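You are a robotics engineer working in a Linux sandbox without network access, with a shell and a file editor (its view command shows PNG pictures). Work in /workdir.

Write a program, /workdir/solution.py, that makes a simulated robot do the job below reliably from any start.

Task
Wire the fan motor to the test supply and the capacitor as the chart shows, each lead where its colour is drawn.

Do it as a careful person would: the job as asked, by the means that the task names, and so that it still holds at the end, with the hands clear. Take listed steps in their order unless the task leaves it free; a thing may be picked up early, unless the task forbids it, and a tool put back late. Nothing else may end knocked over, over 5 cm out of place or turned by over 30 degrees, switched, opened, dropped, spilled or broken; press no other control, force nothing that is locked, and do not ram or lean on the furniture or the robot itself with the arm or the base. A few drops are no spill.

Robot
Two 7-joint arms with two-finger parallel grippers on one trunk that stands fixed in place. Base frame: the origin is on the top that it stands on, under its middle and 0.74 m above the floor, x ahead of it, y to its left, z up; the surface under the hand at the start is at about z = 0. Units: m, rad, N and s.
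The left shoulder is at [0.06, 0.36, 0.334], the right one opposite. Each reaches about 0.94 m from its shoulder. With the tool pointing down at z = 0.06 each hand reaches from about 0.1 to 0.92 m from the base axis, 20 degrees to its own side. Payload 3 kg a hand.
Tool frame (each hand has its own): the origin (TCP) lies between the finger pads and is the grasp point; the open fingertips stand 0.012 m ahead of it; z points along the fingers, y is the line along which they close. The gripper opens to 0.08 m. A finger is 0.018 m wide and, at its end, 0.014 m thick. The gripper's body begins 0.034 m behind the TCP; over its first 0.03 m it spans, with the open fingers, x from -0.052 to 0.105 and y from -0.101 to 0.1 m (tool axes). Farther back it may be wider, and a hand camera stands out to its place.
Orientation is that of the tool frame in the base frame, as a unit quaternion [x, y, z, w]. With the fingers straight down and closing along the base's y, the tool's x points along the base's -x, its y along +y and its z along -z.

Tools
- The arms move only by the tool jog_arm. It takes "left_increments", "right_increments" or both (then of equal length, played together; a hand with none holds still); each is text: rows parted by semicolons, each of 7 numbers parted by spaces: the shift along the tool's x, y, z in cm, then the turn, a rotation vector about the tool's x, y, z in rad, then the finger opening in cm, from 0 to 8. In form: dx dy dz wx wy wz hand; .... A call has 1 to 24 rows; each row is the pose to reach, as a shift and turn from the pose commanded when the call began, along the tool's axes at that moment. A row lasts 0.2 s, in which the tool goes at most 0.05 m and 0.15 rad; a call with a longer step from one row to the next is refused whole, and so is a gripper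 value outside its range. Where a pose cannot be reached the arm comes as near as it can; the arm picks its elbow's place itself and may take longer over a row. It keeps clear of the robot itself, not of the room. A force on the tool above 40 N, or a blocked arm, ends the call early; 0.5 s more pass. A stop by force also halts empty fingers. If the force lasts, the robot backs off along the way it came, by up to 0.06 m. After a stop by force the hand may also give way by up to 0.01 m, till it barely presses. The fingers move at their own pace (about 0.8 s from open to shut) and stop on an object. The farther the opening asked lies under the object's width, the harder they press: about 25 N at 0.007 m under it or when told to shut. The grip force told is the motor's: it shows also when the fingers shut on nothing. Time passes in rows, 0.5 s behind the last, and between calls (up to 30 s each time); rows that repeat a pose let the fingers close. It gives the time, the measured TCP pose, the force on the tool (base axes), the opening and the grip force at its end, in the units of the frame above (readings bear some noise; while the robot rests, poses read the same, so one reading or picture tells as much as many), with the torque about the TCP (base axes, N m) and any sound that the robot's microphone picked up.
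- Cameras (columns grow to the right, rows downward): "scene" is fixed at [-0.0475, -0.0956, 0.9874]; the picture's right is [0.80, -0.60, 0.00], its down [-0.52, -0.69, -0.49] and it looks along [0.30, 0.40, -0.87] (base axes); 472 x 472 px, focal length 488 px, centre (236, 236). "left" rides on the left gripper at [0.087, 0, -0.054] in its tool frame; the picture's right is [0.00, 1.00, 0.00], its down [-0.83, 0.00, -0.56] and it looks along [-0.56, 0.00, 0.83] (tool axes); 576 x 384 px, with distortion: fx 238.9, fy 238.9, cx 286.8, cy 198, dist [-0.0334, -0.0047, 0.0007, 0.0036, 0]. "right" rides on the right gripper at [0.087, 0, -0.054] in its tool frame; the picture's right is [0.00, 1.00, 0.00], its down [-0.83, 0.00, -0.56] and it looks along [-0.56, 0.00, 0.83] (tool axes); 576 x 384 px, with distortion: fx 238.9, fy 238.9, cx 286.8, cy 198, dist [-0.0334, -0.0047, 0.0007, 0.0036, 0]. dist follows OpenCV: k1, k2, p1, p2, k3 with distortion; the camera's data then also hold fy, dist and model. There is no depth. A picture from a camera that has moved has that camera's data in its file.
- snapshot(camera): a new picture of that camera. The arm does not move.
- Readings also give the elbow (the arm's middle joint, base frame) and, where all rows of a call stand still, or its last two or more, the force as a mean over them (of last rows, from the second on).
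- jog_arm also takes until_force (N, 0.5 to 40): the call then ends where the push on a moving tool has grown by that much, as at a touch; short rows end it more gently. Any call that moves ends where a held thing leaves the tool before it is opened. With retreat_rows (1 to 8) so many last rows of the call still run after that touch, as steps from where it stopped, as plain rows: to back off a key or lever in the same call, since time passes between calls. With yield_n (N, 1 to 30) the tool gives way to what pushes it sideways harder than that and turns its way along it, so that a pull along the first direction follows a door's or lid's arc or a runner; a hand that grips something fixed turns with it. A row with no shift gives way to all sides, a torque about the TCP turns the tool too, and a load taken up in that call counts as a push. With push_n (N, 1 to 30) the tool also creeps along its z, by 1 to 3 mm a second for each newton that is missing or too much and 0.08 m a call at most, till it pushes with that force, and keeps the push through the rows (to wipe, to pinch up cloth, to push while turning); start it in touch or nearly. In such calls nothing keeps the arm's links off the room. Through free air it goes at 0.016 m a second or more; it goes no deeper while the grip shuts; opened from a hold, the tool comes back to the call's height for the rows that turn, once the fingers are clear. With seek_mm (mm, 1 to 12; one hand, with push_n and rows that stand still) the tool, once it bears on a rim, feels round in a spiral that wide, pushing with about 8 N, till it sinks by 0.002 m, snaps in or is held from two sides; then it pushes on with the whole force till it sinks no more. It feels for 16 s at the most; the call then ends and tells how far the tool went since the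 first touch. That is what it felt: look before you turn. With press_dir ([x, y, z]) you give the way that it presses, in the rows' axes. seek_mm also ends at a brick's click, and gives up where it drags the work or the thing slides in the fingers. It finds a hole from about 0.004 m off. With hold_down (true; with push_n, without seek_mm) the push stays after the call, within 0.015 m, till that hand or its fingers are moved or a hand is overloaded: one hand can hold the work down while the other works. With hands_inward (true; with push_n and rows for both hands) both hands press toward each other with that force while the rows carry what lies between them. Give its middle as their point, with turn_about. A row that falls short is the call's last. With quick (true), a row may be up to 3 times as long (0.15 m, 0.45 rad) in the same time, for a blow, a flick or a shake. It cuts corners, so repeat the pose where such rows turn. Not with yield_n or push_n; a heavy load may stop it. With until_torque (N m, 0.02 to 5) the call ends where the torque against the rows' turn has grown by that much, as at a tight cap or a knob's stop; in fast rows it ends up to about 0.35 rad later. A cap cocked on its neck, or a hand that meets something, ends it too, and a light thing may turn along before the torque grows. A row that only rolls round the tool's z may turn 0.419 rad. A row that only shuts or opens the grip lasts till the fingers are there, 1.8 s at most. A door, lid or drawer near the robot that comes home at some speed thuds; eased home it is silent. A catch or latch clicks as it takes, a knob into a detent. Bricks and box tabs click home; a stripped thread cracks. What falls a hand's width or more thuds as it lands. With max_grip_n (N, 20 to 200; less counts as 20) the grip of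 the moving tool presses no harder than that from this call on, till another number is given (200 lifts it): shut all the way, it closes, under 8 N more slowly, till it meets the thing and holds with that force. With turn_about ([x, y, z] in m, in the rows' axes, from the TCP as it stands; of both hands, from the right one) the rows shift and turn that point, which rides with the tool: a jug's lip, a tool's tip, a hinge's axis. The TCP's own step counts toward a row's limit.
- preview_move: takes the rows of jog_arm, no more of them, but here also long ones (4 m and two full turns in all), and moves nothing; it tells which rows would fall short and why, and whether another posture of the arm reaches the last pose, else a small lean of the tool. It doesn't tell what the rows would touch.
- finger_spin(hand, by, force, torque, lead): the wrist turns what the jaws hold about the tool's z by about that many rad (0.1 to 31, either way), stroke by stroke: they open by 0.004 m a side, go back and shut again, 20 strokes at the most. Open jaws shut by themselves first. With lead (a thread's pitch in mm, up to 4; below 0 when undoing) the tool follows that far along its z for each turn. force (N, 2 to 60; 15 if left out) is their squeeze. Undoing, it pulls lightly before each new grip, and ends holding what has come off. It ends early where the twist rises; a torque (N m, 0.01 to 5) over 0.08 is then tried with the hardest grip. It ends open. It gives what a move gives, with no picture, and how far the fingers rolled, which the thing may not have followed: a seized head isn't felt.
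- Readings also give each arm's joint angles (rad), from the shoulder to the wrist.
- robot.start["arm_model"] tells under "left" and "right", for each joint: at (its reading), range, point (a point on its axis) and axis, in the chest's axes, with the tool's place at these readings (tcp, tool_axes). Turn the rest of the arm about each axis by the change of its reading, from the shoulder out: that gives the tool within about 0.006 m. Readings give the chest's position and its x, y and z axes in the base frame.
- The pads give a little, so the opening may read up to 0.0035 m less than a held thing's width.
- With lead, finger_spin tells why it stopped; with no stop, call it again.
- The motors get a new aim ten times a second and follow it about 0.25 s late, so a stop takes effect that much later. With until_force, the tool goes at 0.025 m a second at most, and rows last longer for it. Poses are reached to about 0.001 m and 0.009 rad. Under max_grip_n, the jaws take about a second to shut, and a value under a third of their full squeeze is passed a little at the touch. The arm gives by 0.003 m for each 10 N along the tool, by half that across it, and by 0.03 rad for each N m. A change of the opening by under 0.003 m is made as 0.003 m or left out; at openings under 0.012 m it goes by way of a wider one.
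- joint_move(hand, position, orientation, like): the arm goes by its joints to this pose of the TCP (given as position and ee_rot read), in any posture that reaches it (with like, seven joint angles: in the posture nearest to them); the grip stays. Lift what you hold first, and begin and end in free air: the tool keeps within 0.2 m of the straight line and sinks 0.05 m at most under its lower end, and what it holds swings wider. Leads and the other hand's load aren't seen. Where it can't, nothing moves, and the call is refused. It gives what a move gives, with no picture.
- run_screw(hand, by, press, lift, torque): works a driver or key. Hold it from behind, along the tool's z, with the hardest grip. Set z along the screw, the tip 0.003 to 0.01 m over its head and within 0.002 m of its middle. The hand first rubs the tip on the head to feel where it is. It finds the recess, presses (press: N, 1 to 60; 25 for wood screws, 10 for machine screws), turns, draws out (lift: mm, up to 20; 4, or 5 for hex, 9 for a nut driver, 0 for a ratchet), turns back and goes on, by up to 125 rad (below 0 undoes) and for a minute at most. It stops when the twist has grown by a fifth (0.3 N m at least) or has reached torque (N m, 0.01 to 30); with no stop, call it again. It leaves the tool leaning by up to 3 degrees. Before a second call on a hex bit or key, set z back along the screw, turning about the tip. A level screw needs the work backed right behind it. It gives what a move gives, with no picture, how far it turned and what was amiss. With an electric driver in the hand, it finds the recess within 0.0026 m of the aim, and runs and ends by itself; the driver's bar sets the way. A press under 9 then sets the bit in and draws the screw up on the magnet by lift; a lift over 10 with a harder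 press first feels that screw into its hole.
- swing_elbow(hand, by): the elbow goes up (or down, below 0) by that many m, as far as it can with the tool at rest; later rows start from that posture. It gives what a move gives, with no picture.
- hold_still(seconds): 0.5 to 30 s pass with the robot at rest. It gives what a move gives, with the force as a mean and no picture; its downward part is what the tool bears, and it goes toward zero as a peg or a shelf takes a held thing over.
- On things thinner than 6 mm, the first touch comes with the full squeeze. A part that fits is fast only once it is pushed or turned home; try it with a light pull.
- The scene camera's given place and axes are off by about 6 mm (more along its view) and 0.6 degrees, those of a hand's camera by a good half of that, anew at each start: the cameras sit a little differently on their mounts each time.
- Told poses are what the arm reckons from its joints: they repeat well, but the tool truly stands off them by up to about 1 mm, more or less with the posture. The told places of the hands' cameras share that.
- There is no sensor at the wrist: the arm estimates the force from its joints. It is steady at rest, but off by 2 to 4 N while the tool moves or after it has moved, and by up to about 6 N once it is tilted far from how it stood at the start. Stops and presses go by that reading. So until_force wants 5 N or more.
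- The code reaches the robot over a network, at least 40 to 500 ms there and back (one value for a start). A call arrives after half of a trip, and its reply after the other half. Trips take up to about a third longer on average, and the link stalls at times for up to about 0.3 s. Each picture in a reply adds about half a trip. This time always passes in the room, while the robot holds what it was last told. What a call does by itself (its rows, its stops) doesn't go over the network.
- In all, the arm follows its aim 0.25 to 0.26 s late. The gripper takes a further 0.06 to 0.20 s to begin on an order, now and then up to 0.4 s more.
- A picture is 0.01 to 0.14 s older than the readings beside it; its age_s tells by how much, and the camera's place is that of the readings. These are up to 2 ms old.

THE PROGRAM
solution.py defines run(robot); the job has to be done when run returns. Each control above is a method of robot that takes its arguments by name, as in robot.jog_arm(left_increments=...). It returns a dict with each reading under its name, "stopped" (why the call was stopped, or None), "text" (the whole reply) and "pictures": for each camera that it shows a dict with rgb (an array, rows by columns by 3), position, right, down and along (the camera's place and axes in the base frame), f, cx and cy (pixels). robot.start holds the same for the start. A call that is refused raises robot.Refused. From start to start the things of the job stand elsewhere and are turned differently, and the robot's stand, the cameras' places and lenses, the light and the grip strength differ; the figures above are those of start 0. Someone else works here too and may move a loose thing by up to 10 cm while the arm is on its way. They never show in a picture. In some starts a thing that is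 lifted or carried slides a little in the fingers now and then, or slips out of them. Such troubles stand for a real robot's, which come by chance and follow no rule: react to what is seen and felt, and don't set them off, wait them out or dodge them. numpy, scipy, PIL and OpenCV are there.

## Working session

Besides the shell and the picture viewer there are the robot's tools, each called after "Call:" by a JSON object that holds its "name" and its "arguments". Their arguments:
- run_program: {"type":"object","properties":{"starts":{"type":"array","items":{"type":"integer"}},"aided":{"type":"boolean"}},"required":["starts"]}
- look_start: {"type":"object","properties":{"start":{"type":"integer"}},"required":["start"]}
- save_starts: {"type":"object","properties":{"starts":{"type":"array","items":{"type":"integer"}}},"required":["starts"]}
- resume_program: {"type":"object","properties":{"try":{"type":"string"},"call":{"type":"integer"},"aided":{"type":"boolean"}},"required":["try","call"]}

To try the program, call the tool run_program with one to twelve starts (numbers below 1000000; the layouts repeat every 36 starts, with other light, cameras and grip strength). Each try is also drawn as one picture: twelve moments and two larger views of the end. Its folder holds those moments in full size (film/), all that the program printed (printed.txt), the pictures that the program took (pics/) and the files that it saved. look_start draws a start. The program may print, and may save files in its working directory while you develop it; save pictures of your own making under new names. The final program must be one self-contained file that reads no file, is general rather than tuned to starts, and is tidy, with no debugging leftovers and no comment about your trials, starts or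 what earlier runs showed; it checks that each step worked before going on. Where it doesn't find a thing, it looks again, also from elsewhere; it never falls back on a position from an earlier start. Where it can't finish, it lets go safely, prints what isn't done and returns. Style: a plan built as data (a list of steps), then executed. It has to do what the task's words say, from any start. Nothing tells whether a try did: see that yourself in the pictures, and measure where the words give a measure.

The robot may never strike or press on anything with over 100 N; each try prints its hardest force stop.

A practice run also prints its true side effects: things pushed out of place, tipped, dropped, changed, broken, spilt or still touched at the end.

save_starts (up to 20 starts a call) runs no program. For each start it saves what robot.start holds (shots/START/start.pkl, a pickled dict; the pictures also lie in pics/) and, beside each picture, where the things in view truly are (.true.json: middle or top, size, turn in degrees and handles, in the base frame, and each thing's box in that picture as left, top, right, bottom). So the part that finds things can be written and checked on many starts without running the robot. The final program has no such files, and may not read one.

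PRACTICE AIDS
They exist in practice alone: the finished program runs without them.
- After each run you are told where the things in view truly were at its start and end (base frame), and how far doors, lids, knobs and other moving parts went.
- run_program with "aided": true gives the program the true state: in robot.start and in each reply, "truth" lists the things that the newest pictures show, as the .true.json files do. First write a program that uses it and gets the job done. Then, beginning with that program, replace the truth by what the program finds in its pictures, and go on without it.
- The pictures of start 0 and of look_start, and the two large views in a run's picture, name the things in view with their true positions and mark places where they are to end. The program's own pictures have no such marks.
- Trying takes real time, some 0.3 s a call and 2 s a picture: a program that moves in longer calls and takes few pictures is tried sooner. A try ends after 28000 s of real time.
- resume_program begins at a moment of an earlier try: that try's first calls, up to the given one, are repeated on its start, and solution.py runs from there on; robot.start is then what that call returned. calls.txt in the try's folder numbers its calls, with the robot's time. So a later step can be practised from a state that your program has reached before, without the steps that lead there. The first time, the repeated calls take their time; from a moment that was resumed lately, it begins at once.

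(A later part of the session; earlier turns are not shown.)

View /workdir/my/z.png

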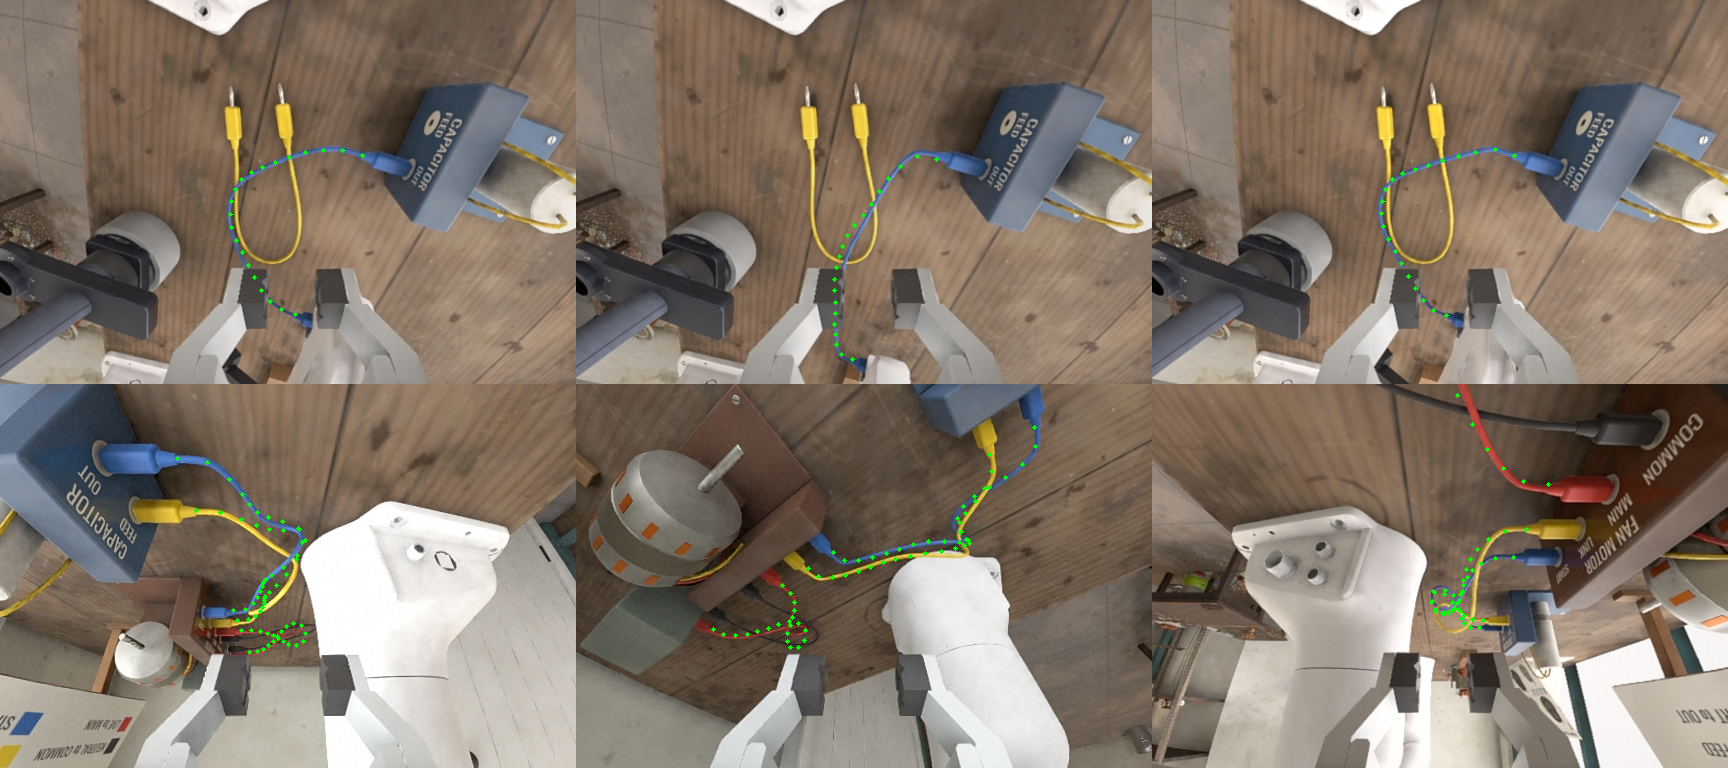

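```bash
cd /workdir; wc -l src/*.py; ls runs | tail -20; cat src/core.py src/motion.py
```

```text
  219 src/bench.py
  234 src/core.py
  144 src/leads.py
  298 src/motion.py
  113 src/panels.py
  262 src/plan.py
  155 src/task.py
  106 src/vision.py
 1531 total
012_start5
013_start5
014_start3
015_start16
015_start5
016_start16
017_start16
018_start16
019_start5
020_start0
020_start13
021_start0
022_start19
022_start5
022_start8
023_start5
024_start19
025_start19
026_start19
027_start5
from collections import namedtuple
from contextlib import contextmanager

import cv2
import numpy as np
from scipy import ndimage
from scipy.linalg import block_diag
from scipy.optimize import least_squares
from scipy.sparse.csgraph import dijkstra
from scipy.spatial.transform import Rotation

PI = np.pi
EX, EY, EZ = np.eye(3)
DOWN = np.diag([-1.0, 1.0, -1.0])
HANDS = ("left", "right")


class Trouble(Exception):
    """A step did not work out."""


# ---------------------------------------------------------------- geometry

def turn(axis, angle):
    """Rotation matrices about base axis 0, 1 or 2."""
    angle = np.asarray(angle, float)
    i, j = (axis + 1) % 3, (axis + 2) % 3
    out = np.zeros(angle.shape + (3, 3))
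    out[..., axis, axis] = 1
    out[..., i, i] = out[..., j, j] = np.cos(angle)
    out[..., j, i] = np.sin(angle)
    out[..., i, j] = -np.sin(angle)
    return out


def unit(v):
    return v / np.linalg.norm(v, axis=-1, keepdims=True)


def norm(v):
    return np.linalg.norm(v, axis=-1)


def heading(angle):
    return np.array([np.cos(angle), np.sin(angle), 0.0])


def wrap(angle):
    return (angle + PI) % (2 * PI) - PI


def tool_axes(yaw, pitch=0.0, roll=0.0):
    """The tool's axes with the camera looking along yaw; pitch leans the fingers that way."""
    return turn(2, yaw) @ turn(0, roll) @ turn(1, -pitch) @ DOWN


def angle_between(a, b):
    return np.arccos(np.clip((np.einsum("...ij,...ij", a, b) - 1) / 2, -1, 1))


def grid(*spans):
    return np.stack(np.meshgrid(*spans, indexing="ij"), -1).reshape(-1, len(spans))


def between(first, second, share):
    """The pose that lies a share of the way from one (position, axes) to another."""
    spin = Rotation.from_matrix(first[1].T @ second[1]).as_rotvec()
    return first[0] + (second[0] - first[0]) * share, first[1] @ Rotation.from_rotvec(spin * share).as_matrix()


def shifted(pose, shift):
    return pose[0] + shift, pose[1]


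def withdrawn(pose, distance):
    return shifted(pose, -distance * pose[1][:, 2])


class Box:
    """An obstacle given by two corners in its own frame; with round_about, the cylinder about that axis within them."""

    def __init__(self, low, high, origin=(0, 0, 0), axes=np.eye(3), round_about=None):
        low, high = np.array(low, float), np.array(high, float)
        self.axes, self.round_about = axes, round_about
        self.middle = np.asarray(origin) + axes @ (low + high) / 2
        self.half = (high - low) / 2

    def distance(self, points):
        local = np.abs((points - self.middle) @ self.axes)
        d = local - self.half
        if self.round_about is not None:
            k = self.round_about
            d = np.stack([d[..., k], np.hypot(local[..., k - 1], local[..., k - 2]) - self.half[k - 1]], -1)
        out = np.maximum(d, 0)
        return np.sqrt(np.einsum("...i,...i", out, out)) + np.minimum(d.max(-1), 0)

    def hides(self, eye, points):
        rays = (points - eye) @ self.axes + 1e-9
        hits = (np.array([-self.half, self.half])[:, None] - (eye - self.middle) @ self.axes) / rays
        return np.maximum(hits.min(0).max(1), 0) < np.minimum(hits.max(0).min(1), 1)


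# ---------------------------------------------------------------- the arms

# Link lengths (a, d, alpha) of the right arm; the left one is its mirror image.
LINKS = [(0, 0, 0), (0, 0, -PI / 2), (0, 0.316, PI / 2), (0.0825, 0, PI / 2),
         (-0.0825, 0.384, -PI / 2), (0, 0, PI / 2), (0.088, 0, PI / 2)]
SIGNS = np.array([1, 1, 1, -1, 1, -1, 1.0])
OFFSETS = np.array([0, 0, 0, 0, 0, PI, PI / 4])
WRIST_TO_TCP = 0.207
FLANGE = turn(2, 3 * PI / 4)

# Balls (link, x, y, z, radius) that fill the arm; link 0 is the foot, link 8 the tool, its fingers last.
BALLS = np.array(
    [(0, 0, 0, z, 0.083) for z in (-0.304, -0.269, -0.234, -0.209)]
    + [(0, -0.09, 0.035, -0.3, 0.065), (0, -0.09, -0.035, -0.3, 0.065), (0, -0.06, 0, -0.264, 0.065),
       (1, 0, 0, -0.17, 0.06), (1, 0, 0, -0.12, 0.06), (1, 0, -0.04, -0.06, 0.055),
       (1, 0, -0.03, 0, 0.06), (1, 0, -0.075, 0, 0.056),
       (2, 0, 0, 0.03, 0.06), (2, 0, 0, 0.075, 0.056), (2, 0, -0.06, 0.04, 0.055),
       (2, 0, -0.12, 0, 0.06), (2, 0, -0.17, 0, 0.06),
       (3, 0, 0, -0.1, 0.06), (3, 0, 0, -0.06, 0.055), (3, 0.04, 0.03, -0.03, 0.05),
       (3, 0.08, 0.06, 0, 0.055), (3, 0.08, 0.02, 0, 0.055),
       (4, 0, 0, 0.02, 0.055), (4, 0, 0, 0.06, 0.055), (4, -0.04, 0.04, 0.03, 0.05),
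       (4, -0.08, 0.06, 0, 0.055), (4, -0.08, 0.095, 0, 0.06),
       (5, 0, 0, -0.22, 0.06), (5, 0, 0.05, -0.18, 0.045), (5, 0, 0.08, -0.14, 0.033),
       (5, 0, 0.085, -0.11, 0.033), (5, 0, 0.09, -0.08, 0.033), (5, 0, 0.095, -0.05, 0.033),
       (5, 0, 0.03, 0, 0.05), (5, 0, 0.082, 0, 0.05),
       (6, 0, 0, 0, 0.048), (6, 0.04, 0, 0, 0.045), (6, 0.088, 0.048, 0, 0.045),
       (6, 0.088, 0.02, 0, 0.047), (6, 0.088, -0.015, 0, 0.047),
       (7, 0, 0, 0.07, 0.047), (7, 0.035, 0.035, 0.08, 0.028), (7, 0.05, 0.05, 0.083, 0.022)]
    + [(8, 0, y, -0.056, 0.021) for y in (-0.078, -0.05, 0.05, 0.078)]
    + [(8, x, y, -0.04, 0.005) for x in (-0.014, 0.014) for y in (-0.05, -0.025, 0, 0.025, 0.05)]
    + [(8, x, y, -0.04, 0.005) for x in (-0.006, 0.006) for y in (-0.092, 0.092)]
    + [(8, x, y, -0.06, 0.009) for x in (-0.011, 0.011) for y in (-0.091, 0.091)]
    + [(8, 0, y, -0.082, 0.026) for y in (-0.075, -0.04, 0.04, 0.075)]
    + [(8, 0, 0, -0.078, 0.031), (8, 0.055, 0, -0.076, 0.01), (8, 0.092, 0, -0.062, 0.013)]
    + [(8, x, y, z, 0.004) for x, z in ((0.095, -0.053), (0.083, -0.061)) for y in (-0.009, 0.009)]
    + [(8, x, y, z, 0.003) for x, z in ((-0.033, -0.047), (-0.049, -0.047), (-0.049, -0.072)) for y in (-0.015, 0.015)]
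    + [(8, 0, s * y, z, r) for y, z, r in ((0.007, 0.003, 0.009), (0.012, -0.012, 0.01), (0.014, -0.026, 0.011))
       for s in (-1, 1)])
BALL_LINK = BALLS[:, 0].astype(int)
RADII = BALLS[:, 4]
FINGER = np.arange(len(BALLS)) >= len(BALLS) - 6
TOOL = BALL_LINK == 8
INNER, OUTER = (BALL_LINK > 0) & (BALL_LINK < 5 + (BALLS[:, 3] < -0.06)), BALL_LINK >= 5
# For the balls of one arm that can meet, the distance at which they touch.
TOUCH = np.array([[ra + rb if a <= 2 or b - a >= 3 else -1 for b, rb in zip(BALL_LINK[OUTER], RADII[OUTER])]
                  for a, ra in zip(BALL_LINK[INNER], RADII[INNER])])


def ball_places(opening):
    local = BALLS[:, 1:4].copy()
    local[FINGER, 1] += np.sign(local[FINGER, 1]) * opening / 2
    return local


def gaps(a, b):
    """Distances between two sets of points, for many postures at once."""
    square = (a * a).sum(-1)[..., None] + (b * b).sum(-1)[..., None, :] - 2 * a @ np.swapaxes(b, -1, -2)
    return np.sqrt(np.maximum(square, 0))


class Arm:
    """Kinematics of one arm."""

    def __init__(self, hand, start):
        model = start["arm_model"][hand]
        self.mirror = np.array([1, -1 if hand == "left" else 1, 1.0])
        self.shoulder = np.array(start["chest position"]) + model["point"][1]
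        self.range = np.array(model["range"])

    def frames(self, q):
        q = np.atleast_2d(q) * SIGNS + OFFSETS
        axes, points = [np.broadcast_to(np.eye(3), (len(q), 3, 3))], [np.zeros((len(q), 3))]
        for i, (a, d, alpha) in enumerate(LINKS):
            r = axes[-1] @ turn(0, alpha)
            points.append(points[-1] + r[:, :, 0] * a + r[:, :, 2] * d)
            axes.append(r @ turn(2, q[:, i]))
        points.append(points[-1] + axes[-1][:, :, 2] * WRIST_TO_TCP)
        axes.append(axes[-1] @ FLANGE * self.mirror)
        return self.shoulder + np.stack(points, 1) * self.mirror, np.stack(axes, 1) * self.mirror[:, None]

    def pose(self, q):
        points, axes = self.frames(q)
        return (points[0, -1], axes[0, -1]) if np.ndim(q) == 1 else (points[:, -1], axes[:, -1])

    def balls(self, q, opening):
        points, axes = self.frames(q)
        return points[:, BALL_LINK] + (axes[:, BALL_LINK] @ ball_places(opening)[:, :, None])[..., 0]

    def slack(self, q):
        """How far the joints are from their stops."""
        return np.minimum(q - self.range[:, 0], self.range[:, 1] - q).min(-1)

    def postures(self, position, axes, count=90):
        """The joint angles that reach a pose, sampled along the last joint."""
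        axes = self.mirror[:, None] * axes * self.mirror
        t7 = np.linspace(self.range[6, 0] + 0.05, self.range[6, 1] - 0.05, count) + OFFSETS[6]
        r6 = axes @ FLANGE.T @ turn(2, -t7) @ turn(0, -PI / 2)
        home = axes[:, 2] * WRIST_TO_TCP + LINKS[6][0] * r6[:, :, 0] - (position - self.shoulder) * self.mirror
        upper, lower, crank = LINKS[2][1], LINKS[4][1], LINKS[3][0]
        l1, l2 = np.hypot(upper, crank), np.hypot(lower, crank)
        u = np.einsum("nji,nj->ni", r6, home)
        with np.errstate(invalid="ignore"):
            t4 = (np.arccos((l1 ** 2 + l2 ** 2 - norm(home) ** 2) / (2 * l1 * l2))
                  + np.arctan2(upper, crank) + np.arctan2(lower, crank) - 2 * PI)
            side = np.sign(crank - crank * np.cos(t4) - upper * np.sin(t4))
            rise = np.arcsin((crank * np.sin(t4) - upper * np.cos(t4) - lower) / np.hypot(u[:, 0], u[:, 1]))
        found = []
        for t6 in (rise, PI - rise):
            t6 = (t6 - np.arctan2(u[:, 1], u[:, 0]) + 1.2) % (2 * PI) - 1.2
< truncated lines 274-314 >
...er is parked."""

    def __init__(self, robot):
        self.robot = robot
        self.state = robot.start
        self.arms = {hand: Arm(hand, robot.start) for hand in HANDS}
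        self.opening = {hand: self.width(hand) for hand in HANDS}
        self.resting = {hand: self.arms[hand].balls(self.joints(hand), 0.08)[0] for hand in HANDS}
        self.furniture, self.clutter = [], []
        self.random = np.random.default_rng(1)

    def joints(self, hand):
        return np.array(self.state[hand + "_joint angles"])

    def pose(self, hand):
        return np.array(self.state[hand + "_position"]), Rotation.from_quat(self.state[hand + "_ee_rot"]).as_matrix()

    def width(self, hand):
        return self.state[hand + "_gripper_width"]

    def room(self, points, floor=0.0):
        """How far points are from the bench and what stands on it."""
        return np.min([points[..., 2] - floor] + [box.distance(points) for box in POLE_BASE + self.furniture + self.clutter], 0)

    def tool_clearance(self, poses, opening):
        """For each pose of a hand: the gap to the robot's feet and pole beyond what must be kept, and to the room."""
        points = np.array([position + ball_places(opening)[TOOL] @ axes.T for position, axes in poses])
        feet = np.vstack([balls[BALL_LINK == 0] for balls in self.resting.values()])
        own = np.minimum((gaps(points, feet) - np.tile(RADII[BALL_LINK == 0], 2)).min(2), POLE.distance(points))
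        return (own - RADII[TOOL]).min(1) - KEEP_OFF, (self.room(points, -0.02 * FINGER[TOOL]) - RADII[TOOL]).min(1)

    def clearance(self, hand, q, opening, floor=0.0):
        """The same two gaps for postures of an arm, ball by ball."""
        balls = self.arms[hand].balls(q, opening)
        bulky, foot, moving, far = RADII > 0.011, BALL_LINK == 0, BALL_LINK > 1, BALL_LINK > 3
        still, sizes = np.vstack([self.resting[other(hand)][bulky], balls[0, foot]]), np.r_[RADII[bulky], RADII[foot]]
        own, room = np.ones((2,) + balls.shape[:2])
        own[:, moving] = POLE.distance(balls[:, moving]) - RADII[moving]
        own[:, far] = np.minimum(own[:, far], (gaps(balls[:, far], still) - sizes).min(2) - RADII[far])
        own[:, OUTER] = np.minimum(own[:, OUTER], (gaps(balls[:, INNER], balls[:, OUTER]) - TOUCH).min(1))
        room[:, moving] = self.room(balls[:, moving], floor) - RADII[moving]
        return own - KEEP_OFF, room

    def strain(self, hand, q):
        """A cost for how near the arm's links come to stops and obstacles."""
        own, room = (gap[:, ~TOOL].min(1) for gap in self.clearance(hand, q, 0.02))
        slack = self.arms[hand].slack(q)
        cost = 2 * np.exp(-own.clip(0) / 0.012) + 2 * np.exp(-room.clip(0) / 0.015) + 3 * np.exp(-slack.clip(0) / 0.1)
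        return cost + BARRED * ((own < 0) | (room < 0.005) | (slack < 0.04))

    def postures(self, hand, pose, count=14):
        """Some easy and unlike postures for a pose."""
        q = self.arms[hand].postures(*pose, 64)
        if not len(q):
            return q
        cost, chosen = self.strain(hand, q), []
        for i in np.argsort(cost):
            if cost[i] < BARRED and len(chosen) < count and all(norm(q[i] - q[j]) > 0.45 for j in chosen):
                chosen.append(i)
        return q[chosen]

    def track(self, hand, q, poses):
        """The paths of postures as the tool passes through the poses, and which of them are lost on the way."""
        paths, lost = [], np.zeros(len(q), bool)
        for pose in poses:
            last = q
            q, there = self.arms[hand].follow(q, *pose)
            lost |= ~there | (np.abs(q - last).max(1) > 0.6)
            paths.append(q)
        return np.stack(paths, 1), lost

    def crowding(self, hand, paths, free, leeway):
        """How hard paths press on their bounds, from 0 to TOUCHING and beyond; the tool counts at its free poses only."""
        arm, q = self.arms[hand], paths.reshape(-1, 7)
        counted = np.resize(free, len(q))[:, None]
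        spaces = [np.where(counted | ~TOOL, gap, 1) for gap in self.clearance(hand, q, 0.013)]
        spaces += [np.where(counted, leeway(*arm.pose(q)), 1), 0.1 * (q - arm.range[:, 0]), 0.1 * (arm.range[:, 1] - q)]
        return np.logaddexp(0, TOUCHING - np.hstack(spaces) / 0.004).reshape(paths.shape[:-1] + (-1,))

    def thread(self, hand, poses):
        """A rough path of postures through poses; it passes over those that are out of reach."""
        layers = {i: self.arms[hand].postures(*pose, 72) for i, pose in enumerate(poses) if i % 2 or i in (0, len(poses) - 1)}
        paths, totals, passed = None, None, []
        for i, q in layers.items():
            if not len(q):
                continue
            costs = 2 * np.minimum(self.strain(hand, q), 15)
            if passed:
                sums = totals + 40 * gaps(q, paths[:, -1]) ** 2 / (i - passed[-1])
                paths, totals = np.concatenate([paths[sums.argmin(1)], q[:, None]], 1), sums.min(1) + costs
            else:
                paths, totals = q[:, None], costs
            passed.append(i)
        return np.array([np.interp(np.arange(len(poses)), passed, joint) for joint in paths[totals.argmin()].T]).T

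    def ease(self, hand, poses, free, leeway):
        """A path of postures that keeps off its bounds, and strictly to the poses that are not free; and its cost."""
        path = self.thread(hand, poses)
        places, frames = (np.array(part) for part in zip(*poses))
        weights = np.repeat(np.where(free[:, None], [30, 3], [1500, 300]), 3, 1)
        steps = np.diff(np.eye(len(path)), axis=0)
        smooth = np.kron(40 * steps.T @ steps, np.eye(7))
        best = (np.inf, path, BARRED)
        for count in range(24):
            path[~free] = self.arms[hand].follow(path[~free], places[~free], frames[~free])[0]
            paths = path + 1e-5 * np.eye(8, 7, -1)[:, None]
            position, axes = self.arms[hand].pose(paths.reshape(-1, 7))
            spin = Rotation.from_matrix(axes @ np.tile(frames, (8, 1, 1)).swapaxes(1, 2)).as_rotvec()
            astray = np.c_[position - np.tile(places, (8, 1)), spin].reshape(8, -1, 6) * weights
            misses = np.concatenate([astray, self.crowding(hand, paths, free, leeway)], -1)
            total = (misses[0] ** 2).sum() + path.ravel() @ smooth @ path.ravel()
            if total < best[0]:
                gain, worst = best[0] - total, np.abs(misses[0]).max()
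                best = (total, path, worst + total / 50 + BARRED * (worst > TOUCHING - 0.5 or np.abs(steps @ path).max() > 0.5))
                if gain < 0.01 * total:
                    break
            slopes = np.moveaxis(misses[1:] - misses[0], 0, 1) / 1e-5
            curve = block_diag(*slopes @ slopes.swapaxes(1, 2)) + smooth + (1 + count) * np.eye(path.size)
            step = np.linalg.solve(curve, (slopes @ misses[0, ..., None]).ravel() + smooth @ path.ravel())
            path = path - step.reshape(-1, 7) * min(1, 0.3 / np.abs(step).max())
        return best[1:]

    def find_path(self, hand, begin, goal, tries):
        """Joint-space waypoints for an empty hand between two postures, or None."""
        arm, ends = self.arms[hand], np.array([begin, goal])
        wanted = np.array([[0.016], [0.02], [0.012]])

        def margins(q):
            return np.array([gap.min(1) for gap in self.clearance(hand, q, self.width(hand), CABLE_LAYER)] + [0.1 * arm.slack(q)])

        def free(q):
            away = np.abs(q[:, None] - ends).max(2) * 0.04 - 0.003
            return (margins(q) > np.minimum((at_ends[:, None] + away).min(2), wanted)).all(0)

        def passable(a, b):
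            q = np.linspace(a, b, int(np.abs(b - a).max() / 0.04) + 2)
            points = arm.pose(q)[0]
            line = np.linspace(points[0], points[-1], len(q))
            return norm(points - line).max() < 0.12 and points[:, 2].min() > line[:, 2].min() - 0.04 and free(q).all()

        def grow(tree, target):
            """Extends a tree toward a posture, as far as the way is free."""
            nodes, parents = tree
            i = int(np.argmin(norm(np.array(nodes) - target)))
            step = (target - nodes[i]) * min(1, 0.4 / (norm(target - nodes[i]) + 1e-9))
            q = nodes[i] + np.linspace(0, 1, 8)[1:, None] * step
            count = np.cumprod(free(q)).sum()
            if count > 1:
                nodes.append(q[count - 1])
                parents.append(i)
            return count

        def branch(nodes, parents):
            chain = [len(nodes) - 1]
            while chain[-1]:
                chain.append(parents[chain[-1]])
            return [nodes[i] for i in chain]

        at_ends = margins(ends)
        if passable(begin, goal):
            return [goal]
        trees = [([begin], [0]), ([goal], [0])]
        for tree, end in zip(trees, ends):
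            for q in self.track(hand, end[None], [shifted(arm.pose(end), 0.03 * i * EZ) for i in (1, 2, 3)])[0][0]:
                grow(tree, q)
        for n in range(tries):
            first, second = trees[::1 if n % 2 else -1]
            if n % 4 < 2:
                target = begin + (goal - begin) * self.random.random() + self.random.normal(size=7) * (0.25 + n / tries)
            else:
                target = first[0][int(len(first[0]) * self.random.random() ** 0.5)] + self.random.normal(size=7) * 0.25
            if grow(first, np.clip(target, arm.range[:, 0] + 0.06, arm.range[:, 1] - 0.06)) > 1:
                while grow(second, first[0][-1]) == 7:
                    if norm(second[0][-1] - first[0][-1]) < 1e-6:
                        return self.shorten(branch(*trees[0])[::-1] + branch(*trees[1])[1:], passable)[1:]
        return None

    def shorten(self, path, passable):
        for _ in range(100):
            if len(path) < 3:
                break
            i = self.random.integers(1, len(path) - 1)
            if passable(path[i - 1], path[i + 1]):
                del path[i]
                continue
            moved = path[i] + ((path[i - 1] + path[i + 1]) / 2 - path[i]) * self.random.random(7)
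            if passable(path[i - 1], moved) and passable(moved, path[i + 1]):
                path[i] = moved
        return path

    def swing(self, hand, q):
        """Goes by the joints to a posture; tells whether the robot took the order."""
        position, axes = self.arms[hand].pose(q)
        try:
            self.state = self.robot.joint_move(hand=hand, position=position.tolist(), like=q.tolist(),
                                               orientation=Rotation.from_matrix(axes).as_quat().tolist())
        except self.robot.Refused as why:
            print("DBG refused", hand, q.round(2).tolist(), self.joints(hand).round(2).tolist(), np.min(self.clearance(hand, q, 0.013), 2).round(3).ravel().tolist(), why)
            return False
        if np.abs(self.joints(hand) - q).max() > 0.35: print("DBG swing off", hand, (self.joints(hand) - q).round(2))
        if self.state["stopped"]:
            raise Trouble(f"the {hand} arm was stopped: {self.state['stopped']}")
        return True

    def travel(self, hand, goal):
        """Goes round the obstacles to a posture. A leg that the robot refuses is gone in short steps."""
        for _ in range(3):
            begin = self.joints(hand)
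            path = self.find_path(hand, begin, goal, 200)
            if path is None:
                legs = [self.find_path(hand, *ends, 700) for ends in ((begin, PARKED[hand]), (PARKED[hand], goal))]
                if None in legs:
                    break
                path = legs[0] + legs[1]
            for q in path:
                begin = self.joints(hand)
                if not self.swing(hand, q):
                    self.sweep(hand, np.linspace(begin, q, int(norm(q - begin) / 0.15) + 2)[1:], 25)
                if np.abs(self.joints(hand) - q).max() > 0.4:
                    break
            else:
                return
        print("DBG noway", hand, self.joints(hand).round(3).tolist(), goal.round(3).tolist(), self.width(hand))
        raise Trouble(f"the {hand} arm found no way")

    def sweep(self, hand, path, force):
        """Takes the tool gently along a path of postures; the arm is set right where it drifts from them."""
        for part in np.array_split(path, -(-len(path) // 5)):
            there = self.glide(hand, *map(self.arms[hand].pose, part), until_force=force)
            print("DBG sweep", there, (self.joints(hand) - part[-1]).round(2), self.pose(hand)[0].round(3), self.state["stopped"])
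            if self.state["stopped"]:
                raise Trouble(f"the {hand} hand was held up on its way")
            if not there or np.abs(self.joints(hand) - part[-1]).max() > 0.25:
                self.swing(hand, part[-1])

    def park(self, hand):
        if norm(self.pose(hand)[0] - self.arms[hand].pose(PARKED[hand])[0]) > 0.02:
            self.travel(hand, PARKED[hand])
        self.resting[hand] = self.arms[hand].balls(self.joints(hand), 0.08)[0]

    @contextmanager
    def alone(self, hand):
        """For planning: takes the other arm as parked."""
        idle = other(hand)
        kept, self.resting[idle] = self.resting[idle], self.arms[idle].balls(PARKED[idle], 0.08)[0]
        yield
        self.resting[idle] = kept

    def go(self, hand, goal):
        """Takes an empty hand to a posture, with the other one out of the way."""
        self.park(other(hand))
        self.travel(hand, goal)

    def effort(self, hand, q):
        return norm((q - self.joints(hand)) * [1, 1, 1, 1, 0.7, 0.7, 0.5])

    def rows(self, hand, poses):
        here, axes = self.pose(hand)
        rows = [np.r_[(p - here) @ axes * 100, Rotation.from_matrix(axes.T @ r).as_rotvec(), self.opening[hand] * 100]
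                for p, r in poses]
        return {hand + "_increments": "; ".join(" ".join(f"{value:.4f}" for value in row) for row in rows)}

    def jog(self, hand, poses, **options):
        """Plays poses, given in the base frame, as the rows of one call."""
        self.state = self.robot.jog_arm(**self.rows(hand, poses), **options)
        return self.state

    def glide(self, hand, *poses, step=0.02, until_force=15):
        """Moves the tool in straight lines through poses, until it is held up; tells whether it got there."""
        rows = []
        for first, second in zip((self.pose(hand),) + poses, poses):
            count = int(max(norm(second[0] - first[0]), angle_between(second[1], first[1]) / 6) / step) + 1
            rows += [between(first, second, (i + 1) / count) for i in range(count)]
        for i in range(0, len(rows), 24):
            if self.jog(hand, rows[i:i + 24], until_force=until_force)["stopped"]:
                break
        return norm(self.pose(hand)[0] - poses[-1][0]) < 0.0025 and angle_between(self.pose(hand)[1], poses[-1][1]) < 0.04

    def grip(self, hand, opening):
        self.opening[hand] = opening
        self.jog(hand, [self.pose(hand)])
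```

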